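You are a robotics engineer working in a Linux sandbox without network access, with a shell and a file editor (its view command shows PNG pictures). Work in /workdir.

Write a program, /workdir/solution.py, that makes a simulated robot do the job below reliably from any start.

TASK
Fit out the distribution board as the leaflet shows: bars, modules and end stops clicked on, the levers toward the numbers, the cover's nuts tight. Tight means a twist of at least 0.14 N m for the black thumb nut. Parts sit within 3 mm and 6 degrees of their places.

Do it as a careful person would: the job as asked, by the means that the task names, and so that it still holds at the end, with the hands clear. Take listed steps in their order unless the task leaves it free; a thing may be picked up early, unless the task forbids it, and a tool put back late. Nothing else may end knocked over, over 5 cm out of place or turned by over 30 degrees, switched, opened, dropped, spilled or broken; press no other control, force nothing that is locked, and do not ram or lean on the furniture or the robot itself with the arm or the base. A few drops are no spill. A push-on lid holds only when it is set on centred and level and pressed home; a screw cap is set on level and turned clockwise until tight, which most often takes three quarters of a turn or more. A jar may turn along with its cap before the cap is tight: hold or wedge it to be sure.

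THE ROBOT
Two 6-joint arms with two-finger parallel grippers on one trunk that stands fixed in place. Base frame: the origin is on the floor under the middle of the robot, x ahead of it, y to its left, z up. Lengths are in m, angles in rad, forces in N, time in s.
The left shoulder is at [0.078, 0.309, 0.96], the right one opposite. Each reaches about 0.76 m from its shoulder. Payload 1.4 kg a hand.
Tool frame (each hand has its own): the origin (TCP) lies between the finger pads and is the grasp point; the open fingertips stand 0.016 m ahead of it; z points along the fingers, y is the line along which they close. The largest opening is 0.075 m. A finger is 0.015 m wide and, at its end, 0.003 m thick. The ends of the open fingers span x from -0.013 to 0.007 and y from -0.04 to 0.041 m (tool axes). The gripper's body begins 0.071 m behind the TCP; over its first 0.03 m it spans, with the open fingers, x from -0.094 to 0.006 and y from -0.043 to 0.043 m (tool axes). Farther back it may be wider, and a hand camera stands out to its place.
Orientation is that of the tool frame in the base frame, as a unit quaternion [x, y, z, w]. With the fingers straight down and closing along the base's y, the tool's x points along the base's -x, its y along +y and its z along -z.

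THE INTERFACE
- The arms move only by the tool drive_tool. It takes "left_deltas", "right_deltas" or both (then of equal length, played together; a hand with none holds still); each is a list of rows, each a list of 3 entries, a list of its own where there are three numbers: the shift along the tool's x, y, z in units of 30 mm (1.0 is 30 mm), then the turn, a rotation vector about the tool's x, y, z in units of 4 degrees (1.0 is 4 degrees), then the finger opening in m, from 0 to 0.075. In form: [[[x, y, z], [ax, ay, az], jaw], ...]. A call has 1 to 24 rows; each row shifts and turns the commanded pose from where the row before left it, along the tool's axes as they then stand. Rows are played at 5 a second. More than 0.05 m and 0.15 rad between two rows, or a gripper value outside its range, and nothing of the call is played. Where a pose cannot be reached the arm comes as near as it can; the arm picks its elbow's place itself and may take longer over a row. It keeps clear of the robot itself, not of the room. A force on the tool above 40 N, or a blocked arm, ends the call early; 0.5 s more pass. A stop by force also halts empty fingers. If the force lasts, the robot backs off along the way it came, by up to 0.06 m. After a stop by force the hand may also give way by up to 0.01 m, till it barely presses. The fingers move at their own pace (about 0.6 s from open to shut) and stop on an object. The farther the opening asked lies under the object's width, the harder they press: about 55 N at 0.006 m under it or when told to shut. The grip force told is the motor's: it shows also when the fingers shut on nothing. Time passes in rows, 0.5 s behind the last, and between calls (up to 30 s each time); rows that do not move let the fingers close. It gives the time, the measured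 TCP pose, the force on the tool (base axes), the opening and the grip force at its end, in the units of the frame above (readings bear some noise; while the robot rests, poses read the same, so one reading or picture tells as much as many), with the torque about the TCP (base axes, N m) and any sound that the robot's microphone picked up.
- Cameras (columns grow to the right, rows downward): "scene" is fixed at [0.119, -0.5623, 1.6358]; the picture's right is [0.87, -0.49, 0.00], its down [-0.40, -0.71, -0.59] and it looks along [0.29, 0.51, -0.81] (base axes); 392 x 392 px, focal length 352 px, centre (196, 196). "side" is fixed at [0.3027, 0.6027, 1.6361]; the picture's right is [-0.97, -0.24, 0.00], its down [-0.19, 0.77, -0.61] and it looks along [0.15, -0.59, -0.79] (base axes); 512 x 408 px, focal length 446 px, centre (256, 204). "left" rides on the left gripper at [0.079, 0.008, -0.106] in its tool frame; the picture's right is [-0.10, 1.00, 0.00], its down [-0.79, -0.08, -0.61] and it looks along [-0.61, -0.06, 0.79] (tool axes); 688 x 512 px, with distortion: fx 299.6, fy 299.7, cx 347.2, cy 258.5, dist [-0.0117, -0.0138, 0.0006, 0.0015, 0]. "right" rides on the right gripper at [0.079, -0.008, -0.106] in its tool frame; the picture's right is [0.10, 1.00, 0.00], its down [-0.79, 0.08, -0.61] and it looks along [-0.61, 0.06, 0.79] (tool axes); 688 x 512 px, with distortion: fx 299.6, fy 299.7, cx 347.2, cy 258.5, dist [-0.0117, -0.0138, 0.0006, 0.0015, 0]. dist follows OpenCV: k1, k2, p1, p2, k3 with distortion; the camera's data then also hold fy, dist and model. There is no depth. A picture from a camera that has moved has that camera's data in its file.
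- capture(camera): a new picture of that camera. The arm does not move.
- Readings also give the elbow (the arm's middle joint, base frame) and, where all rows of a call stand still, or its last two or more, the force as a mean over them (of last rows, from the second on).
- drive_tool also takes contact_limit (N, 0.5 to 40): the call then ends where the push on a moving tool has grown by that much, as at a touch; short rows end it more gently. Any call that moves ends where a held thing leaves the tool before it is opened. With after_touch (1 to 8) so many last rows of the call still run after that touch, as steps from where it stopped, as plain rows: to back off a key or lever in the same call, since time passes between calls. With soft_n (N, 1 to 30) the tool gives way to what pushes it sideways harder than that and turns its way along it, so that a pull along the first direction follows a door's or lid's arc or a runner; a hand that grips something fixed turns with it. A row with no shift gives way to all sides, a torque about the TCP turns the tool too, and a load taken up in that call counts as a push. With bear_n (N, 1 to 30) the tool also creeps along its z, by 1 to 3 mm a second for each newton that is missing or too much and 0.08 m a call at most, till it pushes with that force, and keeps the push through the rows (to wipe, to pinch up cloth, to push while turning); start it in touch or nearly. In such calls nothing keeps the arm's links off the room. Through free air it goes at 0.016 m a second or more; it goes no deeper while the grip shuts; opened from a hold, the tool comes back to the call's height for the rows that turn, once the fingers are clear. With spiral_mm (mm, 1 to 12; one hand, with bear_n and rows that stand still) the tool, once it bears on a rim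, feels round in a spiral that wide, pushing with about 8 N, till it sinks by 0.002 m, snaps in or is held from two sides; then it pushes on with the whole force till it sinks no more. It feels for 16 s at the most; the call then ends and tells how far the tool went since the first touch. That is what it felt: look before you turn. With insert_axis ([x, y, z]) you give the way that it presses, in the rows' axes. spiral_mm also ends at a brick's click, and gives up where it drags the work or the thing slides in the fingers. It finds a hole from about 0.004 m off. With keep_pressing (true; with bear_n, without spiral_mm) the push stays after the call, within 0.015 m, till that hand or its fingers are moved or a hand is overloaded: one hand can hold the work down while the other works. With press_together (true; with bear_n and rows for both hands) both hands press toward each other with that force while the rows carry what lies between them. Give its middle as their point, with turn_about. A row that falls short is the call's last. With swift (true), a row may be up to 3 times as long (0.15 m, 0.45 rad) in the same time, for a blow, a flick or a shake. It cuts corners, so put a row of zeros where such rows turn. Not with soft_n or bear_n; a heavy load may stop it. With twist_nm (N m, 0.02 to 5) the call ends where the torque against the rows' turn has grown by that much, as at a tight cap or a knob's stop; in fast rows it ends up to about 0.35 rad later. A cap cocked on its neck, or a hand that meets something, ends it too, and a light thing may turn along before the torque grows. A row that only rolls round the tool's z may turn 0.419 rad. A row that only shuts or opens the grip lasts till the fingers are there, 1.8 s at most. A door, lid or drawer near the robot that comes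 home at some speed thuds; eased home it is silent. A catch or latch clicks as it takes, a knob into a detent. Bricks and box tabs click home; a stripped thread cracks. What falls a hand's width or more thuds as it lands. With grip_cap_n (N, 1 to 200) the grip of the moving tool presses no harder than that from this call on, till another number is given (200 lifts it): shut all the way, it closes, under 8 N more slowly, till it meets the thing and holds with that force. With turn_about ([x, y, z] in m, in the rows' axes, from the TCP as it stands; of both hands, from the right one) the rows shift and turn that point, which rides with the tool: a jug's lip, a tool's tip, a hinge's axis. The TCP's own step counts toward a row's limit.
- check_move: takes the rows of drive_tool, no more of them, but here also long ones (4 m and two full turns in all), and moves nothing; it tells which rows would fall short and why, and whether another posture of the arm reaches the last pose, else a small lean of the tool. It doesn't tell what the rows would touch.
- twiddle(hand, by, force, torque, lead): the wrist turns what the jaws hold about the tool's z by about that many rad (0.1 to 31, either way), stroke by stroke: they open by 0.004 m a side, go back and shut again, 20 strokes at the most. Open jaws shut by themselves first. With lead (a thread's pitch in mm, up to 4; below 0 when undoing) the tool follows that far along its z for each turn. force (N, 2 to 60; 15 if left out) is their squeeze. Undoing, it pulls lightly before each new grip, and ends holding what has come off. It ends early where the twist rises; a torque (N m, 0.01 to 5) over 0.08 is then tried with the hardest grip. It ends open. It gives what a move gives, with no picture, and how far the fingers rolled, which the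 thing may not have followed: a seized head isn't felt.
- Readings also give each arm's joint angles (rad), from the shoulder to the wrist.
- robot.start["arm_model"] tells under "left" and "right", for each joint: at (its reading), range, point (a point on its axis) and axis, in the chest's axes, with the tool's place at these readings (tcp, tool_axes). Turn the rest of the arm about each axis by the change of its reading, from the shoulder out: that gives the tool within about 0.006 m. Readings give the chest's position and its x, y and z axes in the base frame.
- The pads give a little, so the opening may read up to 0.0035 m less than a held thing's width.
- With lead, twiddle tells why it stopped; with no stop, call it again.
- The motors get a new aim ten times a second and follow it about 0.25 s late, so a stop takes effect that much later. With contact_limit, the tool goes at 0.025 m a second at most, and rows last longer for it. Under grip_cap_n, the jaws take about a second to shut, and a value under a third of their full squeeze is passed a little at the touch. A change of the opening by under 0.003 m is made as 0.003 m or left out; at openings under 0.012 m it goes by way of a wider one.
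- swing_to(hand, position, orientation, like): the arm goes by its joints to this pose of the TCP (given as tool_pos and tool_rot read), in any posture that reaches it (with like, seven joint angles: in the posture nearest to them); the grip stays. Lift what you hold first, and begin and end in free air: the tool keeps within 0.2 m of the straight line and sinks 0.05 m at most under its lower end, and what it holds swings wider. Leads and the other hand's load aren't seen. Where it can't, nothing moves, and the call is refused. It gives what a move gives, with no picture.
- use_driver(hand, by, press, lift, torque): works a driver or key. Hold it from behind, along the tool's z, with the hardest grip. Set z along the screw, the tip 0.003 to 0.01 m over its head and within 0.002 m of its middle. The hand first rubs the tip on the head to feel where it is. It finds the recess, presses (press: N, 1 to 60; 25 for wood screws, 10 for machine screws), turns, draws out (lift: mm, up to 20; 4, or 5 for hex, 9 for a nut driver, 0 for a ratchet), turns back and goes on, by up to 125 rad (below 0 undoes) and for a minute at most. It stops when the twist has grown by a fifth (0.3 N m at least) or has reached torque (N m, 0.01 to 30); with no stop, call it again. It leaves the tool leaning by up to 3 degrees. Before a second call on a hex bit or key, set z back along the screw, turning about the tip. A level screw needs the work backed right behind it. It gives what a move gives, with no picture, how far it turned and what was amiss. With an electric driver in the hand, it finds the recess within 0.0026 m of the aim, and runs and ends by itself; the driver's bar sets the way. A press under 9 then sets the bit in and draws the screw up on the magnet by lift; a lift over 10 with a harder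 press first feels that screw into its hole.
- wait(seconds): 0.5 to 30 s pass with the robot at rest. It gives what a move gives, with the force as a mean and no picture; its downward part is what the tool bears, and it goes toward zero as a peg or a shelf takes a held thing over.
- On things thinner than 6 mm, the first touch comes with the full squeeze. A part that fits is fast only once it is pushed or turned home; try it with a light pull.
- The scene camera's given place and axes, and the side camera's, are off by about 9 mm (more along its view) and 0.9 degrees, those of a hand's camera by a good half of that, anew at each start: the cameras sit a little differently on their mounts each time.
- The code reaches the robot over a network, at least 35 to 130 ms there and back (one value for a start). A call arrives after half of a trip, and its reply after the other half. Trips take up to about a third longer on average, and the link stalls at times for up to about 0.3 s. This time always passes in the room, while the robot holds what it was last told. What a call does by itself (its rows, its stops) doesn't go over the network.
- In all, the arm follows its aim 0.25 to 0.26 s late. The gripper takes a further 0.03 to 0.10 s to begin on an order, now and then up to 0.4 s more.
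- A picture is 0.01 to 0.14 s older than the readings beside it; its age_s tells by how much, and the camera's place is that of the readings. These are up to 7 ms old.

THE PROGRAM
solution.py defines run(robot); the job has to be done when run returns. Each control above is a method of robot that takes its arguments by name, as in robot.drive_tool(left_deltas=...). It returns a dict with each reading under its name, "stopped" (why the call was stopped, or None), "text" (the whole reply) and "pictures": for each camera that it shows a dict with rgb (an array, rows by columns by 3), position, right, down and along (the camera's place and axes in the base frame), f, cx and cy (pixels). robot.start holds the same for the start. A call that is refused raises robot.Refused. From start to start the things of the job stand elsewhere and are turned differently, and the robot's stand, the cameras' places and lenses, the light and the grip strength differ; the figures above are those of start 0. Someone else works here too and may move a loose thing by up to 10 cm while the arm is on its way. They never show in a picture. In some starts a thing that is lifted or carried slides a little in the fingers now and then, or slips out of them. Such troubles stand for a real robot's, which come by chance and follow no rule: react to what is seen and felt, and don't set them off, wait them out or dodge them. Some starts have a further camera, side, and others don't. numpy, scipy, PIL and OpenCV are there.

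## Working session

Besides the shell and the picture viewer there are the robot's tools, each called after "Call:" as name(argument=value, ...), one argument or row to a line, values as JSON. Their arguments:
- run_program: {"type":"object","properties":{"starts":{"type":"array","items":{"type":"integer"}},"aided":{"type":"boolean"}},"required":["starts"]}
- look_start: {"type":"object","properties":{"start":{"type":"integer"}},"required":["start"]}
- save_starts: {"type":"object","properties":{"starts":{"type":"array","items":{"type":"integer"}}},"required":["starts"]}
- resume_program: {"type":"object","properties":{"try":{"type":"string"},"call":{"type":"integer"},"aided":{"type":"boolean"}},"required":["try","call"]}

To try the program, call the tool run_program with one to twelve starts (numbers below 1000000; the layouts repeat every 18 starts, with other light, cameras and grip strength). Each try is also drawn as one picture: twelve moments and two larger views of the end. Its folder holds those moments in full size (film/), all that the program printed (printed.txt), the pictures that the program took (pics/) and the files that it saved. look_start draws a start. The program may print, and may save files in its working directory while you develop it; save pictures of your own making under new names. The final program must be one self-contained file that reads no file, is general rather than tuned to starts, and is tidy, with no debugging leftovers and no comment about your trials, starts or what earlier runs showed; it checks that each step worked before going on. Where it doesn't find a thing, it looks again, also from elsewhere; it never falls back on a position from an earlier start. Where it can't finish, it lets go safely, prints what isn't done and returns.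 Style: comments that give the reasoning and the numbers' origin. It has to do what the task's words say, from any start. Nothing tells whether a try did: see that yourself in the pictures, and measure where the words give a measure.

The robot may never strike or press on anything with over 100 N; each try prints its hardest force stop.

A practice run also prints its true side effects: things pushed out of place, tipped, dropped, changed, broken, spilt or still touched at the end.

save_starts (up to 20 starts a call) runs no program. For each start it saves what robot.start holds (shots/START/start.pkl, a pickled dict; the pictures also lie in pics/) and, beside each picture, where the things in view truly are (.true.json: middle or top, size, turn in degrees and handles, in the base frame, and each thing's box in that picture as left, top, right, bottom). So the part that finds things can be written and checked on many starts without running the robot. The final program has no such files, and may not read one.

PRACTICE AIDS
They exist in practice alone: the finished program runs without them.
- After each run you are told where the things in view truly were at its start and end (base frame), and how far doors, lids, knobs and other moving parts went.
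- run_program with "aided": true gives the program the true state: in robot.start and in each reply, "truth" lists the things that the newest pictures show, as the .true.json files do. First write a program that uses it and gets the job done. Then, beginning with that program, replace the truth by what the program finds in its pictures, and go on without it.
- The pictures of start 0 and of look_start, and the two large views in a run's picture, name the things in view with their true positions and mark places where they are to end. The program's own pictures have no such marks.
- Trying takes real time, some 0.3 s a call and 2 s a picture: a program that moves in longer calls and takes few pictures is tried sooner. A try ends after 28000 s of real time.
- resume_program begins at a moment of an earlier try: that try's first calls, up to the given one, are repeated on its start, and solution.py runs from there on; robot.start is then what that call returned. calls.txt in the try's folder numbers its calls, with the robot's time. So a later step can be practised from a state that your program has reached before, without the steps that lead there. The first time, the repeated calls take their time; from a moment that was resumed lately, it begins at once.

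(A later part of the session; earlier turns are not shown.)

```bash
cd /workdir && cat solution.py && cat dev/stress.py dev/full.py && cat dev/dv.py && cat dev/build.py && wc -l src/*.py && free -m
```

```text
import sys; sys.path.insert(0,'/workdir/dev'); import build; lib=build.load(); globals().update({k:v for k,v in vars(lib).items() if not k.startswith('__')})
lib.DEBUG=1
emulate_slips(0.25)
@logged
def run(robot): dev_run(robot,per_part=260,go_on=1)
import sys; sys.path.insert(0,'/workdir/dev'); import build; lib=build.load(); globals().update({k:v for k,v in vars(lib).items() if not k.startswith('__')})
lib.DEBUG=1
emulate_slips(0.25)
@logged
def run(robot): dev_run(robot,per_part=260,go_on=1)
import sys; sys.path.insert(0,'/workdir/dev'); import build; lib=build.load(); globals().update({k:v for k,v in vars(lib).items() if not k.startswith('__')})
lib.DEBUG=1
@logged
def run(robot): dev_run(robot,per_part=220)
"""development helpers"""
import sys,pickle,glob,os,time
for _f in sorted(glob.glob('/workdir/src/[a-y]_*.py')): exec(compile(open(_f).read(),_f,'exec'))
DEBUG=False
np.set_printoptions(precision=3,suppress=True,linewidth=170)
def cam_pose(p): 
    U,_,V=np.linalg.svd(np.column_stack([p['right'],p['down'],p['along']])); return pose(p['position'],U@V)
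def grid(ims,n):
    ims=list(ims); h=max(i.shape[0] for i in ims); w=max(i.shape[1] for i in ims)
    ims=[cv2.copyMakeBorder(i,0,h-i.shape[0],0,w-i.shape[1],0) for i in ims]
    while len(ims)%n: ims.append(np.zeros_like(ims[0]))
    return np.vstack([np.hstack(ims[i:i+n]) for i in range(0,len(ims),n)])
def overlay(view,bodies,others,table,size=None,s=2,label='',pad=25,gamma=1.0,full=False):
    es=[Edges(view,[b],[o for o in list(bodies)+list(others) if o is not b],table,limit=3000) for b in bodies]
    uv=np.vstack([view.project(e.P) for e in es])
    x0=y0=0; x1,y1=view.size
    if len(uv) and not full:
        x0,y0=np.maximum(uv.min(0)-pad,0).astype(int); x1,y1=np.minimum(uv.max(0)+pad,view.size).astype(int)
    if size: s=min(size[0]/(x1-x0),size[1]/(y1-y0))
    im=np.ascontiguousarray(view.rgb[y0:y1,x0:x1,::-1])
    if gamma!=1: im=(255*(im/255.)**gamma).astype('u1')
    im=cv2.resize(im,None,fx=s,fy=s,interpolation=cv2.INTER_CUBIC)
    for e in es:
        if not len(e): continue
        uv,n,_=e.in_picture(view,e.P)
        for u,m in zip(uv,n):
            c=(u-[x0,y0]+0.5)*s-0.5; t=np.array([-m[1],m[0]])*2
            cv2.line(im,tuple(np.round((c-t)*16).astype(int)),tuple(np.round((c+t)*16).astype(int)),(255,0,255),1,cv2.LINE_AA,4)
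    im=np.ascontiguousarray(im[::-1,::-1]); cv2.putText(im,label,(3,14),0,0.5,(0,255,255),1); return im
def rectify(view,T,xr,yr,z,res,grid_mm=10):
    """picture on plane z of frame T; X up, Y left (mm)"""
    xs=np.arange(xr[1],xr[0],-res); ys=np.arange(yr[1],yr[0],-res)
    P=np.stack(np.broadcast_arrays(xs[:,None],ys[None,:],float(z)),-1)*MM
    uv=view.project(apply(T,P)).astype('f4'); im=cv2.remap(np.ascontiguousarray(view.rgb[...,::-1]),uv[...,0],uv[...,1],cv2.INTER_CUBIC)
    if grid_mm:
      for x in range(int(np.ceil(xr[0]/grid_mm))*grid_mm,int(xr[1]),grid_mm):
        cv2.putText(im,str(x),(0,int((xr[1]-x)/res)+4),0,0.35,(0,255,255))
        for y in range(int(np.ceil(yr[0]/grid_mm))*grid_mm,int(yr[1]),grid_mm): cv2.circle(im,(int(round((yr[1]-y)/res)),int(round((xr[1]-x)/res))),1,(255,0,255),-1)
      for y in range(int(np.ceil(yr[0]/grid_mm))*grid_mm,int(yr[1]),grid_mm): cv2.putText(im,str(y),(int((yr[1]-y)/res)-8,10),0,0.35,(0,255,255))
    return im
def refit_planes(shape,items,table,fixed=(),iters=4,sig=1.5,verbose=True,ps=0.01):
    """items: (view, T, others). Free offsets of all planes, with per-view poses. Prints changes."""
    nP=len(shape.planes); d=np.zeros(nP); tw=np.zeros((len(items),6))
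    E=[Edges(v,[Body(shape,T)],o,(table if table is not None else T),limit=3000) for v,T,o in items]
    for it in range(iters):
        span=[4,3,2.5,2,2,2][it]; N=nP+6*len(items); rows=[];res=[];ws=[]
        for k,((v,T,o),e) in enumerate(zip(items,E)):
            src=shape.source[e.index]; i1=shape.first[src[:,0]]+src[:,1]; i2=shape.first[src[:,0]]+src[:,2]
            A=np.stack([shape.planes[i1,:3],shape.planes[i2,:3]],1).astype(float); Ai=T[:3,:3]@np.linalg.pinv(A)
            P=e.P+Ai[:,:,0]*d[i1,None]+Ai[:,:,1]*d[i2,None]; P=apply(twisted(np.eye(4),tw[k],T[:3,3]),P)
            off,found,gain=e.measure(v,P,span); J=np.zeros((len(P),N)); r=np.arange(len(P))
            J[r,i1]=np.einsum('ij,ij->i',Ai[:,:,0],e.side)*gain; J[r,i2]=np.einsum('ij,ij->i',Ai[:,:,1],e.side)*gain
            J[:,nP+6*k:nP+6*k+6]=np.hstack([e.side,np.cross(P-T[:3,3],e.side)])*gain[:,None]
            rows.append(J); res.append(off); ws.append(found**2*e.weight*4)
        J=np.vstack(rows); r=np.concatenate(res); w0=np.concatenate(ws)
        pr=np.r_[np.full(nP,1/(sig*MM)**2),np.tile([1/ps**2]*3+[1/.03**2]*3,len(items))]
        for k,s in enumerate(shape.solids):
            sl=slice(shape.first[k],shape.first[k]+len(s.planes))
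            if s.print_only: pr[sl][np.abs(s.planes[:,2])>.9]=1e10
        for k,n in fixed:
            s=shape.solids[k]; pr[shape.first[k]:shape.first[k]+len(s.planes)][np.abs(s.planes[:,:3]@n)>.9]=1e11
        x=np.r_[d,tw.ravel()]; st=np.zeros(N)
        for _ in range(4):
            w=w0/(1+((r-J@st)/(0.35*span))**2)**2; H=J.T@(J*w[:,None])+np.diag(pr); st=np.linalg.solve(H,J.T@(w*r)-pr*x)
        x+=st; d=x[:nP]; tw=x[nP:].reshape(-1,6)
    sd=np.sqrt(np.diag(np.linalg.inv(H)))[:nP]; names=list(COLOURS)
    for k,s in enumerate(shape.solids):
        if s.smooth and len(s.planes)>8:
            sl=slice(shape.first[k],shape.first[k]+len(s.planes)); n=s.planes[:,:3]; m=np.abs(n[:,2])<.5
            W=1/sd[sl][m]; c=np.linalg.lstsq(np.c_[n[m,:2],np.ones(m.sum())]*W[:,None],d[sl][m]*W,rcond=None)[0]
            top=np.argmax(n[:,2]); print(k,names[s.paint],'rod centre',np.round((s.corners.mean(0)[:2]+c[:2])*1e3,1),'dr %.1f'%(c[2]*1e3),'top %.1f'%((s.corners[:,2].max()+d[sl][top])*1e3)); continue
        out=[]
        for ax in range(3):
            for sg in(-1,1):
                j=np.argmax(s.planes[:,ax]*sg); g=shape.first[k]+j
                out.append(('%6.1f'%(sg*(-s.planes[j,3]+d[g])*1e3))+('?' if sd[g]>0.6*MM else ' '))
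        print('%2d %-8s'%(k,names[s.paint]),'x',out[0],out[1],'y',out[2],out[3],'z',out[4],out[5])
    return [twisted(T,t) for (v,T,o),t in zip(items,tw)]
def logged(fn):
    import traceback
    def run(robot):
        sys.stdout=open('log.txt','w',buffering=1); t0=time.time()
        try: fn(robot)
        except Exception: traceback.print_exc(file=sys.stdout); sys.__stdout__.write('EXC\n')
        print('wall %.0f cpu %.0f'%(time.time()-t0,time.process_time()))
    return run
def make_arms(robot):
    cal=Calibration(); L,R=Arm(robot,'left',cal),Arm(robot,'right',cal); L.other,R.other=R,L; return cal,L,R
class Counted:
    """robot wrapper that counts calls and logs them"""
    def __init__(s,robot,n=0): s.__dict__.update(robot=robot,n=n,verbose=False,t=0)
    def __getattr__(s,k):
        v=getattr(s.robot,k)
        if not callable(v) or k=='Refused': return v
        def f(**kw):
            if s.n>s.__dict__.get('limit',1e9): raise Watchdog()
            s.n+=1; r=v(**kw); s.t=r.get('time_s',s.t); s.truth=r.get('truth',s.__dict__.get('truth'))
            extra={x:r[x] for x in r if not x.startswith(('left_','right_','chest','left joints allow','right joints allow','taken')) and x not in('time_s','text','pictures','stopped','truth','stops so far')}
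            if extra or r.get('stopped'): print('   [call %d %s]'%(s.n,k),r.get('stopped'),extra)
            return r
        return f
def _ids():
    d={'kind:'+k:v for k,v in KINDS.items()}; d.update({'shape:'+k:v.shape for k,v in KINDS.items()}); d.update(basekind=BASE_KIND,base=BASE,rest=REST); return d
def save_state(name,obj,robot):
    ids={id(v):k for k,v in _ids().items()}; ids[id(robot)]='robot'
    class P(pickle.Pickler):
        def persistent_id(s,o): return ids.get(id(o))
    P(open(name+'.state','wb')).dump((obj,robot.n)); print('STATE',name,'at call',robot.n,'t',robot.t)
def load_state(path,robot):
    ids=_ids(); ids['robot']=robot
    class U(pickle.Unpickler):
        def persistent_load(s,k): return ids[k]
    obj,robot.n=U(open(path,'rb')).load(); return obj
class Stub: pass
def offline(state,start):
    """load a state offline; gives (obj, viewer) where viewer(path, jaw) makes a View from a saved picture"""
    import json
    robot=Stub(); robot.start=pickle.load(open(f'/workdir/shots/{start}/start.pkl','rb'))
    o=load_state(state,robot); sc=o[0] if isinstance(o,tuple) else o
    cal,L,R=make_arms(robot); m0={'left':L.mount,'right':R.mount}
    def viewer(path,jaw):
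        p=json.load(open(path.replace('.png','.json'))); p['rgb']=cv2.imread(path)[...,::-1].copy()
        a=[a for a in sc.arms if a.name in os.path.basename(path)][0]
        a.q=inverse(a.side,camera_pose(p)@inv(m0[a.name]))[0]; a.width=jaw
        return sc.view(a,p)
    return o,viewer

def where(arm,S):
    d=inv(S)@arm.tool()@arm.grip; tr=[np.array(t['centre']) for t in arm.robot.__dict__.get('truth') or [] if arm.held and arm.held.kind.name.split()[-1] in t['name']]; tr=min(tr,key=lambda c:norm(c-arm.held.middle())) if tr else ''
    return 'off %s turn %s F %s w %.1f %s'%((d[:3,3]/MM).round(1),(rotvec(d[:3,:3])/DEG).round(1),arm.force,arm.width/MM,tr)
def show_steps(steps):
    return ' '.join('%s%s%d/%d'%(x.verb[:2],x.arm.name[0].upper(),round(np.degrees(np.arccos(np.clip(-(x.T@x.grasp@leaning(x.lean))[2,2],-1,1)))),round(x.width/MM))+'!'*bool(x.room<.01)+('~%d'%round(x.lean/DEG) if x.lean else '') for x in steps)
def debug_picture(scene,view):
    """remember the believed state with each picture, to draw overlays offline"""
    n=view.arm.robot.n
    st=dict(n=n,arm=view.arm.name,T=view.T,f=view.f,centre=view.centre,k=view.k,base=scene.base.T,things=[(t.kind.name,t.T,t.fitted,t.flat) for t in scene.things],hand=[b.T for b in view.hand],stand=[f.T for f in scene.fixtures],jpg=cv2.imencode('.jpg',view.rgb[...,::-1],[1,95])[1])
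    pickle.dump(st,open('looks.pkl','ab')); print('   [look %d %s]'%(n,view.arm.name))
def dev_run(robot,resume=None,first=0,last=99,per_part=170,go_on=0):
    """the job with checkpoints"""
    robot=Counted(robot)
    scene=load_state(resume,robot) if resume else Scene(robot)
    if not resume and not begin(scene): return
    for k,(name,place) in list(enumerate(SEATS))[first:last]:
        print('=====',k,name); save_state('p%d'%k,scene,robot); robot.limit=robot.n+per_part
        try: ok=install(scene,KINDS[name],seat_of(scene,place))
        except Watchdog: ok=False; print('WATCHDOG')
        if not ok:
            print('GAVE UP',name); go_on-=1
            if go_on<0: break
    else: save_state('p%d'%(k+1),scene,robot)
    robot.limit=robot.n+80; leave(scene); print('END t=%.0f calls %d'%(robot.t,robot.n))
    return scene

def grip_change(a,b):
    d=b@inv(a); return '%s%s'%(((apply(d,PAD)-PAD)/MM).round(1),(rotvec(d[:3,:3])/DEG).round(1))
def record_move(commands,part,q_before,reply):
    import inspect
    who=[f.function for f in inspect.stack(0)[2:5]]
    for a,qs in commands.items():
        pickle.dump(dict(n=a.robot.n,side=a.side,before=q_before[a],cmds=[qs[min(i,len(qs)-1)] for i in part],after=a.q,who=who,x=a.lag.x.copy(),held=a.held and a.held.kind.name,force=a.force,torque=a.torque,stopped=reply['stopped'],t=reply['time_s']),open('moves.pkl','ab'))
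class Watchdog(Exception): pass

def truth_of(arm,thing,word,T=None):
    """true centre of the nearest thing with that word in its name, minus the believed one; board axes via the cover"""
    tr=arm.robot.__dict__.get('truth') or []
    c=[np.array(t['centre']) for t in tr if word in t['name']]
    return min(c,key=lambda x:norm(x-thing.middle())) if c else None

def strip_test(arm,nut):
    arm.set_jaw(0.005,grip_cap_n=200)
    for k in range(3):
        tools=[twisted(arm.tool(),np.r_[0,0,0,0,0,-k*4*DEG],nut.middle()) for k in range(1,5)]
        try: arm.follow([arm.motors(T) for T in tools],free=False)
        except Trouble as e: print('   *',e); break
        print('   * full grip twist %.2f'%(arm.torque+cross(arm.tool()[:3,3]-nut.middle(),arm.force))[2],[t['yaw'] for t in arm.robot.truth or [] if 'nut' in t['name']])

def upgrade(sc):
    sc.__dict__.setdefault('surveyed',True); sc.__dict__.setdefault('letdowns',[]); return sc
_load_state=load_state
def load_state(path,robot): return upgrade(_load_state(path,robot))

def emulate_slips(chance):
    """practice only: open the jaws at a random row early in some carries, to try the recovery"""
    import inspect
    rng=np.random.default_rng(); G=globals(); real_play,real_grip,real_rows=play,grip,Arm.rows
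    def grip_(arm,thing,step):
        arm.fate=int(rng.integers(3,24)) if step.verb=='pick' and rng.random()<chance else 10**9
        return real_grip(arm,thing,step)
    def rows_(arm,commands,jaw):
        r=real_rows(arm,commands,jaw)
        for x in r[arm.__dict__.get('open_at',99):]: x[2]=min(0.075,arm.holding+0.016)
        return r
    def play_(commands,**options):
        arm=next(iter(commands))
        if arm.held and inspect.stack(0)[2].function in('rise','travel'):
            qs=arm.within_limits(commands[arm]); k=arm.__dict__.get('fate',10**9)
            if k<min(len(qs),21):
                arm.open_at=k; arm.fate=10**9
                try: real_play({arm:(qs+qs[-1:]*3)[:k+3]})
                finally: arm.open_at=99
                arm.closed=1.0; print('DROP',arm.held.kind.name,arm.held.middle(),'height %.0f'%(height_of([arm.held])/MM),'call',arm.robot.n)
                raise Trouble('the %s has slipped (emulated)'%arm.held.kind.name)
            arm.fate=max(0,k-len(qs))
        return real_play(commands,**options)
    G['play'],G['grip'],Arm.rows=play_,grip_,rows_
"""concatenate src into dev/lib.py (with dev helpers) and import it"""
import glob,sys,os,importlib.util
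def source(): return ''.join(open(f).read() for f in sorted(glob.glob('/workdir/src/[a-y]_*.py')))
def load():
    import types
    m=types.ModuleType('lib'); sys.modules['lib']=m
    for f in ('dv',): exec(compile(open('/workdir/dev/%s.py'%f).read(),'/workdir/dev/%s.py'%f,'exec'),m.__dict__)
    return m
   110 src/a_geom.py
   144 src/b_solids.py
   116 src/c_models.py
   310 src/d_vision.py
    91 src/e_kinematics.py
   113 src/f_calibration.py
   247 src/g_arm.py
   184 src/h_things.py
   320 src/i_scene.py
    72 src/j_routes.py
    57 src/k_grasps.py
   367 src/l_plan.py
    13 src/m_seats.py
   415 src/n_actions.py
   183 src/o_job.py
  2742 total
               total        used        free      shared  buff/cache   available
Mem:            3984         355        3524          13         352        3629
Swap:              0           0           0
```

```bash
cd /workdir && cat src/o_job.py src/n_actions.py src/m_seats.py | head -c 29500
```

```text
# ---------------------------------------------------------------------------
# The job
# ---------------------------------------------------------------------------
# Joint angles, the same for both arms, from which the hands' cameras see the whole table from several sides.
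SURVEY = np.array([(0.06, 0.34, 1.5, 1.37, 1.42, 0.03), (0.18, 0.58, 1.33, 1.1, 2.0, -1.75), (0.55, 0.41, 1.66, 0.84, 2.26, -1.88),
                   (0.38, 0.45, 1.45, 1.25, 1.6, 0.6), (0.08, 0.72, 1.19, 1.26, 0.9, 1.82), (-0.31, 0.68, 1.44, 0.73, 0.97, 1.93)])
MOST_TROUBLES, MOST_ACTIONS = 14, 60  # for one part


def move_both(scene, q):
    play({arm: [q, q] for arm in scene.arms})


def calibrate_cameras(scene):
    for q in SURVEY:
        move_both(scene, q)
        shots = []
        for jaw in (WIDE_OPEN, 0.04, 0.012):
            for arm in scene.arms:
                arm.jaw = jaw
            play({arm: [q] * 3 for arm in scene.arms})
            shots.append([(arm.picture(), arm.width) for arm in scene.arms])
        with contextlib.suppress(Trouble):
            for arm, own in zip(scene.arms, zip(*shots)):
                calibrate_camera(arm, own)
            return
    raise Trouble("the hands' cameras do not show the fingers")


def survey(scene, vary=0.0):
    """Look over the whole table and find every loose thing. With `vary` (rad) it looks from other places."""
    views = []
    # The first two joints vary only outward and upward, which keeps the hands off each other and off the parts.
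    for q in SURVEY + vary * (np.random.default_rng().uniform(-1, 1, SURVEY.shape) - (1, 1, 0, 0, 0, 0)):
        move_both(scene, q)
        views.append([scene.view(arm) for arm in scene.arms])
    move_both(scene, HOME)
    views = [view for k in (0, 3, 4, 2, 5, 1) for view in views[k]]  # those that show the base best come first
    first = not scene.fixtures
    if first:
        scene.calibrate(views)
    for view in views:
        scene.anchor(view)
    if first:
        scene.find_fixtures(views)
    scene.find_things(views, tumbled=not first)
    scene.surveyed = True
    if DEBUG: print('SURVEY', *['%s %s %s%.2f' % (t.kind.name, t.middle(), '' if t.flat else 'PROPPED ', t.score) for t in scene.things if not t.fitted], 'missing %s' % [k for k in KINDS if scene.missing(KINDS[k])], sep='\n  ')


def choose(scene, kind, seat):
    """The loose thing of a kind for a seat: the one in hand, else the leftmost for a seat on the left."""
    loose = [thing for thing in scene.things if thing.kind is kind and not thing.fitted]
    side = 1 if seat[1, 3] > scene.base.T[1, 3] else -1
    return max(loose, key=lambda thing: side * thing.middle()[1] + any(arm.held is thing for arm in scene.arms), default=None)


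def advance(scene, thing, seat, doubt, park=False, away_from=None):
    """Do the next step that brings a thing nearer to its seat or, to park it, to a free place. Gives that step's verb."""
    if DEBUG: save_state('a%d' % scene.arms[0].robot.n, scene, scene.arms[0].robot)
    planner = Planner(scene, thing, doubt, away_from=away_from)
    steps, cost = planner.plan(seat, park)
    if not steps and not np.isfinite(planner.starts()[0]).any():
        step = planner.drag()
        blocker = not step and not park and blocker_of(scene, thing)
        if blocker:
            put_aside(scene, blocker, doubt, thing)
            return "clear"
        steps = [step or planner.drag(0)]
    elif not steps and (park or planner.holder):
        steps = [planner.way_down()]
    if not any(steps):
        raise Trouble("there is no way to bring the %s to its seat" % thing.kind.name)
    if DEBUG: print('PLAN', thing.kind.name, show_steps(steps), '%.1f' % cost, 't=%.0f call %d cpu %.0f' % (scene.arms[0].robot.t, scene.arms[0].robot.n, time.process_time()))
    step = steps[0]
    try:
        ACTIONS[step.verb](scene, thing, *steps)
    except Trouble:
        if not any(arm.has_lost() for arm in scene.arms):  # a slip comes by chance; anything else may happen again
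            scene.letdowns.append((step.arm, step.T @ step.grasp))
        raise
    return step.verb


def put_aside(scene, thing, doubt, away_from=None):
    seat = seat_of(scene, dict(SEATS)[thing.kind.name])
    for _ in range(6):
        if advance(scene, thing, seat, doubt, True, away_from).endswith("down") and thing.flat:
            return
    raise Trouble("the %s cannot be put aside" % thing.kind.name)


def in_the_way(scene, wanted):
    """A thing other than the wanted one that is in a hand or lies in the base; or None."""
    held = [arm.held for arm in scene.arms if arm.held]
    strays = [thing for thing in scene.things if not thing.fitted and thing.shape is not COVER and overlap(thing, scene.base) > 0.5]
    return next((thing for thing in held or strays if thing is not wanted), None)


def recover(scene):
    """After a trouble: forget what has been dropped and get the hands clear."""
    for arm in scene.arms:
        if arm.has_lost():
            scene.forget(arm.held)
            arm.held = None
    for arm in scene.arms:
        with contextlib.suppress(Trouble):
            if height_of(arm.bodies()) < 0.08:
                rise(scene, arm)


def install(scene, kind, seat):
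    """Bring one part to its seat, whatever happens on the way. Gives whether it is there."""
    thing, troubles, surveys, scene.letdowns = None, 0, 0, []
    for _ in range(MOST_ACTIONS):
        try:
            thing, doubt = thing if thing and thing.fitted else choose(scene, kind, seat), min(0.3 * troubles, 1.0)
            stray = in_the_way(scene, thing)
            if thing and thing.fitted:
                if thing.shape is NUT:
                    tighten(scene, thing, doubt)
                return True
            if not (thing and scene.surveyed or any(arm.held for arm in scene.arms)):
                for arm in scene.arms:
                    go_home(scene, arm)
                survey(scene, min(0.08 * surveys, 0.16))
                surveys += 1
            elif stray:
                put_aside(scene, stray, doubt)
            else:
                advance(scene, thing, seat, doubt)
        except Trouble as trouble:
            print("%s: %s" % (kind.name, trouble))
            troubles += 1
            recover(scene)
            if troubles % 3 == 0 and not any(arm.held for arm in scene.arms):  # perhaps things are not as believed
                for known in [known for known in scene.things if not known.fitted]:
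                    if known is thing or not known.flat or troubles == 9:
                        scene.forget(known)
        if troubles > MOST_TROUBLES or surveys > 5 + troubles:
            break
    return False


def begin(scene):
    """Get to know the cameras, the arms and the table. Gives whether that worked."""
    for attempt in range(4):
        try:
            calibrate_cameras(scene)
            survey(scene, min(0.08 * attempt, 0.16))
            return True
        except Trouble as trouble:
            print("looking round: %s" % trouble)
    return False


def leave(scene):
    """Put down whatever is still in a hand, and take the hands away."""
    for arm in scene.arms:
        for doubt in (0.0, 0.5, 1.0):
            try:
                if arm.held:
                    put_aside(scene, arm.held, doubt)
                go_home(scene, arm)
            except Trouble as trouble:
                print("leaving: %s" % trouble)
                recover(scene)
        if arm.held:  # no set-down could be planned: lower it until it touches
            with contextlib.suppress(Trouble):
                arm.follow(arm.line(shifted(arm.tool(), -(height_of(arm.bodies()) + 3 * MM) * Z), 8 * MM), False, contact_limit=12)
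                let_go(arm, JAW_ROOM)
                rise(scene, arm)


def run(robot):
    scene, to_do = Scene(robot), list(SEATS)
    if begin(scene):
        while to_do and install(scene, KINDS[to_do[0][0]], seat_of(scene, to_do[0][1])):
            to_do.pop(0)
    leave(scene)
    print("Not done: %s." % ", ".join(name for name, _ in to_do) if to_do else "The board is fitted out and closed.")


# ---------------------------------------------------------------------------
# Taking, moving and setting down
# ---------------------------------------------------------------------------
HOME = np.array([-0.5, 0.1, 1.68, 1.35, 1.58, -0.3])  # beside the table, out of the other arm's way
SQUEEZE = 10 * MM  # the jaws are told so much under a thing's width; from 6 mm on that gives the full grip


def look(scene, arm):
    """A new picture, which corrects the arm's calibration and tells how its load sits."""
    view = scene.view(arm)
    found = scene.anchor(view)
    if DEBUG: print('   anchor %.2f/%d' % (found.score, found.count), found.twist[:3] / MM, found.twist[3:] / DEG)
    if arm.held:
        scene.locate_held(view)
    if DEBUG: debug_picture(scene, view)
    return view


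def obstacles_for(scene, arm):
    return scene.others(arm.held) + arm.other.bodies()


def travel(scene, arm, T):
    if arm.adrift:
        arm.regain_track()
    arm.follow(route(arm, T, obstacles_for(scene, arm)))


def hover(scene, arm, T):
    """Go to where the hand is just clear above the pose T, and look."""
    go_home(scene, arm.other)
    travel(scene, arm, above(arm, T, obstacles_for(scene, arm)))
    return look(scene, arm)


def go_home(scene, arm):
    if norm(arm.q - HOME) > 0.15:
        travel(scene, arm, scene.calibration.tool(arm.side, HOME))


def rise(scene, arm):
    """Go straight up until hand and load are clear."""
    arm.follow(arm.line(above(arm, arm.tool(), obstacles_for(scene, arm)), 8 * MM))


def descend(arm, T, careful=False):
    """Come straight down to a pose, after moving over it."""
    over = raised(arm, T, max(0.0, apply(arm.tool(), PAD)[2] - apply(T, PAD)[2]))
    if careful:
        arm.settle(over, 0.8 * MM, tries=3)
    arm.follow(arm.line(over, 8 * MM) * (not careful) + arm.line(T, 8 * MM, over), free=False)


def differ(A, B, shift, turn):
    """Whether two poses are more than so many mm or degrees apart."""
    way = twist_between(A, B)
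    return norm(way[:3]) > shift * MM or norm(way[3:]) > turn * DEG


def find_again(scene, view, thing, doubt=3.0):
    """Measure a thing from close by. Gives whether it is still near enough to where the plan had it."""
    before = thing.T
    if colour_match(view, thing, scene.others(thing))[1] < 0.2:  # it is hidden from here
        return True
    if scene.locate(view, thing, doubt, 1.3 * doubt) < (0.9 if doubt > 2 else 0.45) and scene.locate(view, thing, 10, 15) < 1.25:
        scene.forget(thing)
        raise Trouble("the %s is not where it was" % thing.kind.name)
    return not differ(before, thing.T, 6, 7)


def grip(arm, thing, step):
    """Shut the jaws. Gives whether they hold something of the right width; the pads give by up to 3.5 mm."""
    arm.set_jaw(max(0.0, step.width - SQUEEZE))
    if DEBUG: print('   closed %.1f on %.1f' % (arm.width / MM, step.width / MM), 'miss', (inv(thing.T @ step.grasp @ leaning(step.lean)) @ arm.tool())[:3, 3] / MM)
    if not -4 * MM < arm.width - step.width < 3 * MM:
        arm.set_jaw(step.width + step.room)
        return False
    # The flat jaws have turned the thing square to them and pushed it to their middle.
    held = inv(arm.tool()) @ thing.T
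    across, pads = held[:3, :3] @ step.grasp[:3, 1], apply(held @ step.grasp, PAD)
    turn = unit(cross(across, Y)) * math.acos(min(1.0, across[1]))
    arm.held, arm.grip = thing, twisted(held, np.concatenate([-pads[1] * Y, turn]), pads)
    arm.first_grip, arm.grip_doubt = arm.grip, 2.5 if step.lean else 0.8 if thing.flat else 1.5
    arm.holding, arm.closed, thing.flat = step.width, arm.width, False
    return True


def let_go(arm, room):
    arm.held = None
    arm.set_jaw(arm.holding + room)


def pick(scene, thing, step, *_):
    arm, grasp = step.arm, step.grasp @ leaning(step.lean)
    arm.jaw = min(step.width + step.room, WIDE_OPEN)
    if not find_again(scene, hover(scene, arm, thing.T @ grasp), thing):
        return
    descend(arm, thing.T @ grasp, step.room < AMPLE_ROOM or step.lean or not thing.flat)
    if not find_again(scene, look(scene, arm), thing, 1.5):
        rise(scene, arm)
        return
    T = thing.T @ grasp
    arm.settle(T, 1.2 * MM, tries=5, height=0.7)
    miss = apply(arm.tool(), PAD) - apply(T, PAD)
    if miss[2] > 4.5 * MM or norm(miss) > 7 * MM:
        raise Trouble("the fingers do not get round the %s" % thing.kind.name)
    # For a flat thing the fingertips are let rest on the table, so that they get all of its height.
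    if height_of(hand_at(arm.side, T, arm.jaw)) < 2.5 * MM:
        arm.follow([arm.motors(shifted(T, -1.5 * MM * Z))], free=False)
    if not grip(arm, thing, step):
        raise Trouble("the jaws have missed the %s" % thing.kind.name)
    rise(scene, arm)
    look(scene, arm)


def set_down(scene, thing, step, *_):
    arm = step.arm
    hover(scene, arm, step.T @ inv(arm.grip))
    T = step.T @ inv(arm.grip)
    descend(arm, shifted(T, (lacking_height(hand_at(arm.side, T, arm.width)) - 2.5 * MM) * Z))
    if thing.middle()[2] - apply(step.T, thing.shape.middle)[2] > MOST_DROP + 6 * MM:
        raise Trouble("the %s does not get down to the table" % thing.kind.name)
    let_go(arm, step.room)
    thing.T, thing.flat = step.T, True
    rise(scene, arm)
    find_again(scene, look(scene, arm), thing)


def lay_down(scene, thing, step):
    set_down(scene, thing, step)
    scene.forget(thing)


def hand_over(scene, thing, offer, take, *_):
    giver, taker = offer.arm, take.arm
    go_home(scene, taker)
    travel(scene, giver, offer.T @ offer.grasp)
    look(scene, giver)
    if differ(inv(offer.grasp), giver.grip, 4, 6):
        return
    taker.jaw = min(take.width + take.room, WIDE_OPEN)
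    travel(scene, taker, thing.T @ take.grasp @ pose(-0.04 * Z))
    # The two arms' calibrations may disagree by some millimetres, so the taker goes by its own pictures.
    for back, doubt in ((0.018, 4.0), (0.0, 1.5)):
        view = look(scene, taker)
        if scene.locate(view, thing, doubt, 0.6 * doubt) < 1.0 and back:
            scene.locate_offered(view)
            if differ(inv(offer.grasp), giver.grip, 6, 6):
                return
        T = thing.T @ take.grasp
        start = T @ pose(apply(inv(T), taker.tool()[:3, 3])[2] * Z)
        taker.follow(taker.line(start, 8 * MM) + taker.line(T @ pose(-back * Z), 8 * MM, start))
    taker.settle(T, 1.2 * MM, tries=3, height=1.0)
    taken = grip(taker, thing, take)
    leaver = giver if taken else taker
    if taken:
        let_go(giver, offer.room)
    leaver.follow(leaver.line(leaver.tool() @ pose(-0.04 * Z), 10 * MM))
    go_home(scene, leaver)
    if not taken:
        raise Trouble("the %s hand has missed the %s" % (taker.name, thing.kind.name))
    look(scene, taker)


def drag(scene, thing, step, *_):
    """Draw a thing along with a fingertip pressed on it: rubber holds better on the thing than that does on wood."""
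    arm, shift = step.arm, step.T[:3, 3] - thing.T[:3, 3]
    arm.jaw = 0.0
    if not find_again(scene, hover(scene, arm, thing.T @ step.grasp), thing):
        return
    T = thing.T @ step.grasp
    descend(arm, T, True)
    force = 6 * (0.4 * unit(shift) - Z)
    path = arm.line(shifted(T, 1.1 * shift), 6 * MM, T)  # the thing lags by about a tenth
    commands = arm.lead([arm.q] * 2 + path + path[-1:] * 2)
    play({arm: [q + share * arm.push(q, force, FINGERTIP) for q, share in zip(commands, [0.5] + [1] * (len(path) + 1) + [0.5, 0])]})
    thing.T = step.T
    rise(scene, arm)
    view = look(scene, arm)
    scene.locate(view, thing, 10, 15)
    find_again(scene, view, thing)


# ---------------------------------------------------------------------------
# Fitting
# ---------------------------------------------------------------------------
# How far over its seat a part first meets its counterpart and how far down it is led before it is pressed (mm), how
# hard it is pressed (N), and whether it clicks. The rail's clips take at about 14 N, those of the bars at about 21 N.
Fitting = namedtuple("Fitting", "depth lowest force clicks")
ASIDE = 4 * MM  # so far from its neighbour a part comes down, to be led against that only just over the rail
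LEAN = 3.5  # N, against that neighbour


def fitting_of(thing):
    others = {ENTRY: Fitting(22, -2, 8, False), BUSBAR: Fitting(7.4, -2, 12, False), COVER: Fitting(14, -2, 8, False),
              NUT: Fitting(4, 1.5, 5, False)}
    return Fitting(5.5, -2, 24, True) if is_bar(thing) else others.get(thing.shape, Fitting(5, -2, 22, True))


def free_side(scene, seat):
    """The direction along the rail from the part next to a seat to that seat; zero if it has no neighbour."""
    ways = [seat[:3, 3] - other.T[:3, 3] for other in scene.things if other.fitted]
    return next((unit(way) for way in ways if abs(way[2]) < 1 * MM and norm(way) < 0.04), np.zeros(3))


def press(arm, force, point, lean=np.zeros(3)):
    """Push down with a point of the tool and ease off again. A lean to the side comes first, while there is little friction."""
    shares = [(0.05, 1), (0.1, 1)] * bool(lean.any()) + [(0.2, 1), (0.4, 1), (0.6, 1), (0.8, 1)] + [(1, 1)] * 3 + [(0.6, 0.6), (0.3, 0.3), (0.1, 0)]
    more = np.array([arm.push(arm.q, -force * Z, point), arm.push(arm.q, lean, point)])
    arm.lag.fade(len(shares), 0)
    try:
        play({arm: [arm.q + share @ more for share in shares]})
    except Trouble:  # the joints' friction adds to the force reading and may set off the robot's stop
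        if arm.has_lost():
            raise


def grip_anew(arm, shift):
    """Let a part that is down on the rail stand up by itself, and take it again with the hand shifted."""
    thing = arm.held
    let_go(arm, TIGHT_ROOM)
    arm.settle(shifted(arm.tool(), shift), 1 * MM, tries=3)
    arm.set_jaw(max(0.0, arm.holding - SQUEEZE))
    arm.held, arm.grip, arm.grip_doubt = thing, inv(arm.tool()) @ thing.T, 2.5
    arm.first_grip = arm.grip


def press_home(scene, arm, thing):
    """Press on the top of a part that lies in its seat with the shut fingertips, until it clicks."""
    arm.set_jaw(0.0)
    T = shifted(arm.tool(), apply(thing.T, thing.shape.high[2] * Z) - apply(arm.tool(), FINGERTIP))
    descend(arm, shifted(T, 5 * MM * Z), True)
    arm.settle(shifted(T, 5 * MM * Z), 1 * MM, FINGERTIP, 4)
    arm.follow(arm.line(shifted(T, -2 * MM * Z), 4 * MM), free=False)
    for force in (24, 28):
        if not arm.clicked:
            press(arm, force, FINGERTIP)
    rise(scene, arm)


class Search:
    """Where the way in may truly lie, as chances on a grid round the seat (mm). The camera tells distances worst, so
    the doubt is longest along its view. Each try that fails rules out its surroundings."""

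    CELL, CATCH = 0.25, 1.2  # the parts find their way from so far off

    def __init__(self, ray):
        self.places = np.moveaxis(np.mgrid[-24:25, -24:25], 0, -1) * self.CELL
        level = unit(ray[:2])
        along, across = self.places @ level, self.places @ (level[1], -level[0])
        self.chance = np.exp(-0.5 * ((along / (0.8 + 1.2 * norm(unit(ray)[:2]))) ** 2 + across ** 2))
        self.heights, self.felt = along * ray[2] / max(norm(ray[:2]), 0.5 * abs(ray[2])), []

    def aim(self):
        chance = self.chance
        if self.felt:  # a part that meets the rim early is farther from the camera than it seemed
            chance = chance * np.exp(-0.5 * ((self.heights - np.median(self.felt)) / 1.2) ** 2)
        best = cv2.GaussianBlur(chance, (0, 0), 0.8 / self.CELL).argmax()
        return np.append(self.places.reshape(-1, 2)[best], 0) * MM

    def tried(self, place, early):
        self.chance *= 1 - 0.8 * np.exp(-(np.linalg.norm(self.places - place, axis=2) / self.CATCH) ** 4)
        self.felt += [early] if -1.5 < early < 4 else []


def fit_in(scene, thing, step, *_):
    arm, seat, how, free = step.arm, step.T, fitting_of(thing), free_side(scene, step.T)

    def tool_at(offset, height):
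        return shifted(seat, offset + height * MM * Z) @ inv(arm.grip)

    def miss():
        return (thing.T[:3, 3] - seat[:3, 3]) / MM

    # What has clicked on cannot be taken off again, so this is the time to make sure of its colour and its way round.
    if scene.reconsider([hover(scene, arm, tool_at(ASIDE * free, 0))], thing, 0.15):
        arm.grip = arm.first_grip = inv(arm.tool()) @ thing.T
        return
    if differ(inv(step.grasp), arm.grip, 2.5, 4):
        return
    descend(arm, tool_at(ASIDE * free, how.depth + 5), True)
    search, down, arm.clicked = Search(thing.middle() - (arm.tool() @ arm.mount)[:3, 3]), 2.0, False
    for attempt in range(12):
        if attempt % (2 if how.clicks else 3) == 0:
            look(scene, arm)
            if differ(inv(step.grasp), arm.grip, 4, 8):
                rise(scene, arm)
                return
        aim, foot = search.aim(), arm.grip[:3, 3]
        over = tool_at(aim + 0.25 * ASIDE * free, how.depth + 3)
        if arm.settle(over, (0.9 if how.clicks else 0.6) * MM, foot, 4) > 5 * MM:
            raise Trouble("something is in the way of the %s" % thing.kind.name)
        if DEBUG: print('   hover', where(arm, seat))
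        # A part on the rail is led against its neighbour and leant on that while it is pressed: that is its place.
        arm.follow(arm.line(tool_at(aim - 0.6 * ASIDE * free, how.lowest), 4 * MM, over), free=False)
        if DEBUG: print('   lowered', where(arm, seat), 'aim', (seat[:3, :3].T @ aim / MM)[:2].round(1))
        search.tried(miss()[:2], miss()[2] - how.depth)
        if how.clicks or miss()[2] < 7:
            press(arm, how.force, foot, -LEAN * free)
            if DEBUG: print('   pressed', where(arm, seat), arm.clicked)
            if free.any() and not arm.clicked and miss()[2] < down and attempt:
                # It may sit askew in the hand, or the fingertips may touch its neighbour before it does.
                grip_anew(arm, 2.5 * MM * free)
                press(arm, how.force, arm.grip[:3, 3], -LEAN * free)
                if DEBUG: print('   * gripped anew', where(arm, seat), arm.clicked)
            if arm.clicked or (is_bar(thing) or not how.clicks) and miss()[2] < down and norm(miss()[:2]) < 4:
                break
            down = np.clip(miss()[2] - how.depth + 2, down, 4)  # the rim tells how far off the heights are
        arm.follow(arm.line(over, 6 * MM))
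    else:
        raise Trouble("the %s does not go in" % thing.kind.name)
    if thing.shape is NUT:
        catch_thread(arm, thing)
    let_go(arm, TIGHT_ROOM)
    thing.T = seat = pose(seat[:3, 3], rz(heading(seat)))
    rise(scene, arm)
    score = scene.locate(look(scene, arm), thing, 2, 2)
    if DEBUG: print('   rests', (inv(seat) @ thing.T)[:3, 3] / MM, rotvec((inv(seat) @ thing.T)[:3, :3]) / DEG, '%.2f' % score)
    seen = score > 0.9 and not differ(seat, thing.T, 3, 180 if thing.shape is NUT else 6)
    if is_bar(thing) and seen and not arm.clicked:  # it may be down on its pegs and still click only once it is let go
        press_home(scene, arm, Body(thing.shape, seat))
        if DEBUG: print('   * pressed home', arm.clicked)
    # A click says that a part is home. The others have to be seen there.
    if arm.clicked if how.clicks else seen:
        thing.T, thing.fitted = seat, True


ACTIONS = {"pick": pick, "set down": set_down, "lay down": lay_down, "offer": hand_over, "drag": drag, "fit": fit_in}


# ---------------------------------------------------------------------------
# Tightening the nuts. An upright hand hardly reaches the studs, so the hand
# may be tilted and then circles the nut.
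# ---------------------------------------------------------------------------
NUT_WIDTH, NUT_ROOM = 22 * MM, 10 * MM
TURN_STEP = 7.2 * DEG
NUT_GRIP = 55  # N; the pads then slip round the nut at about 0.5 N m, which spares the thread
TIGHT = 0.22  # N m; a margin on the 0.14 asked for


def catch_thread(arm, nut):
    """Turn a nut a little before it is let go, so that the fingers cannot lift it off again."""
    tools = [twisted(arm.tool(), np.concatenate([np.zeros(3), -k * TURN_STEP * Z]), nut.middle()) for k in range(1, 4)]
    with contextlib.suppress(Trouble):
        arm.follow([arm.motors(T) for T in tools], free=False)


def best_stroke(scene, nut, doubt):
    """An arm and its poses, in the nut's frame, for a long clockwise stroke with the hand as upright as it can be."""
    angles, options, obstacles = -np.arange(round(2 * math.pi / TURN_STEP)) * TURN_STEP, [], scene.others(nut)
    for tilt in np.arange(-50, 51, 10) * DEG:
        # A corner of a tilted fingertip comes lower, so such a hand grips higher.
        grasps = poses((10 + 2 * abs(tilt)) * MM * Z, turns(2, angles) @ ry(tilt) @ DOWN) @ pose(MM * X - PAD)
        tools = shifted(nut.T, (seat_of(scene, (0, 0, POST_TOP + 3))[2, 3] - nut.T[2, 3]) * Z) @ grasps
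        for arm in scene.arms:
            room = arm.calibration.rough_motors(arm.side, tools)[1]
            good = [free > 0.15 and clearance(hand_at(arm.side, T, NUT_WIDTH + NUT_ROOM), obstacles, 2 * MM) > 1.5 * MM
                    for T, free in zip(tools, room)]
            for first, count in itertools.product(range(len(angles)), range(5, 24, 2)):
                part = np.arange(first, first + count + 1) % len(angles)
                if all(good[k] for k in part):
                    cost = 13 / count + abs(tilt) + 6 * max(0, 0.45 - room[part].min()) ** 2 + doubt * np.random.random()
                    options.append((cost, arm, grasps[part]))
    if not options:
        raise Trouble("no hand can turn the nut")
    return min(options, key=lambda entry: entry[0])[1:]


def turn_once(arm, nut, stroke):
    """Grip the nut, turn it and let go. Gives whether it resisted, and how far it was turned."""
    path = [arm.motors(nut.T @ grasp) for grasp in stroke]
    if arm.settle(nut.T @ stroke[0], 1.5 * MM, tries=4, height=0.7) > 4 * MM:
        raise Trouble("the fingers do not get round the nut")
    try:
        arm.set_jaw(NUT_WIDTH - SQUEEZE, grip_cap_n=NUT_GRIP)
        if abs(arm.width - NUT_WIDTH) > 4 * MM:
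            raise Trouble("the jaws have missed the nut")
        stopped = arm.follow(path[1:], free=False, twist_nm=TIGHT)["stopped"]
        reached = np.linalg.norm(path - arm.q, axis=1).argmin()
        if DEBUG: print('   * twist %.2f' % (arm.torque + cross(arm.tool()[:3, 3] - nut.middle(), arm.force))[2], reached, 'z %.2f' % ((nut.T[2, 3] - TABLE_Z) / MM - 70), 'hand', apply(inv(nut.T) @ arm.tool(), PAD) / MM, arm.force, 'w %.1f' % (arm.width / MM), truth_of(arm, nut, 'nut'))
    finally:
        arm.set_jaw(NUT_WIDTH + NUT_ROOM, grip_cap_n=200)
    if arm.adrift:
        arm.regain_track()
    arm.follow(path[:max(reached, 1)][::-1])
    return "torque" in (stopped or ""), reached * TURN_STEP


def tighten(scene, nut, doubt):
    """Turn a nut down stroke by stroke until it stands firm."""
    arm, stroke = best_stroke(scene, nut, doubt)
    if DEBUG: print('PLAN stroke', arm.name, (len(stroke) - 1) * 7.2, 'tilt %.0f' % (math.acos(-stroke[0][2, 2]) / DEG))
    down = seat_of(scene, (0, 0, POST_TOP + 3))[2, 3]
    arm.jaw = NUT_WIDTH + NUT_ROOM
    hover(scene, arm, nut.T @ stroke[0])
    descend(arm, nut.T @ stroke[0], True)
    firm, strokes_left = 0, 2 * math.pi * (THREAD / PITCH + 3) / (TURN_STEP * (len(stroke) - 1))
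    # Friction in the joints can pass for resistance once, so it has to be felt again, and more often while the count
    # of turns says that the nut is not yet down.
    while firm < (2 if nut.T[2, 3] < down + 0.3 * MM else 4):
        if strokes_left < 0:
            raise Trouble("the nut does not get tight")
        resisted, angle = turn_once(arm, nut, stroke)
        firm, strokes_left = (firm + 1) * resisted, strokes_left - 1
        nut.T = shifted(nut.T, -min(angle / (2 * math.pi) * PITCH * MM, nut.T[2, 3] - down) * Z)
    rise(scene, arm)
    seen = Thing(nut.kind, shifted(nut.T, (down - nut.T[2, 3]) * Z))
    found = fit(look(scene, arm), [seen], scene.others(nut), TABLE, seen.middle(), spread((0.7, 0.7, 3), 0.5))
    if DEBUG: print('   * nut ends', found.twist[:3] / MM, '%.2f' % found.score)
    if found.twist[2] > 3 * MM:  # one picture tells its height to about 1.5 mm
        nut.T = shifted(seen.T, found.twist[2] * Z)
        raise Trouble("the nut is not down on the cover")
    nut.T = seen.T


# The leaflet's steps in their order: what goes where (mm, in the board's frame).
SEATS = ([("blue bar", (61, 62, 14)), ("green bar", (61, -62, 14)), ("cable entry", (-78, 60, FLOOR)), ("cable entry", (-78, -60, FLOOR)),
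          ("main switch", (0, 90, FOOT)), ("leakage breaker", (0, 54, FOOT))]
         + [(band + " breaker", (0, 27 - 18 * k, FOOT)) for k, band in enumerate(BANDS[2:])]
         + [("blank module", (0, -99, FOOT)), ("end stop", (0, 113, FOOT)), ("end stop", (0, -113, FOOT)),
            ("busbar", (-36.5, -27, FOOT + 46 - 7.4)), ("cover", (0, 0, POST_TOP - 40)),
            ("thumb nut", (0, STUD_Y, POST_TOP + 3 + THREAD)), ("thumb nut", (0, -STUD_Y, POST_TOP + 3 + THREAD))])


def seat_of(scene, place):
    return scene.base.T @ pose(np.array(place) * MM)
```

```bash
cd /workdir && cat src/o_job.py src/n_actions.py src/m_seats.py | tail -c +29501
```

```text
(no output)
```

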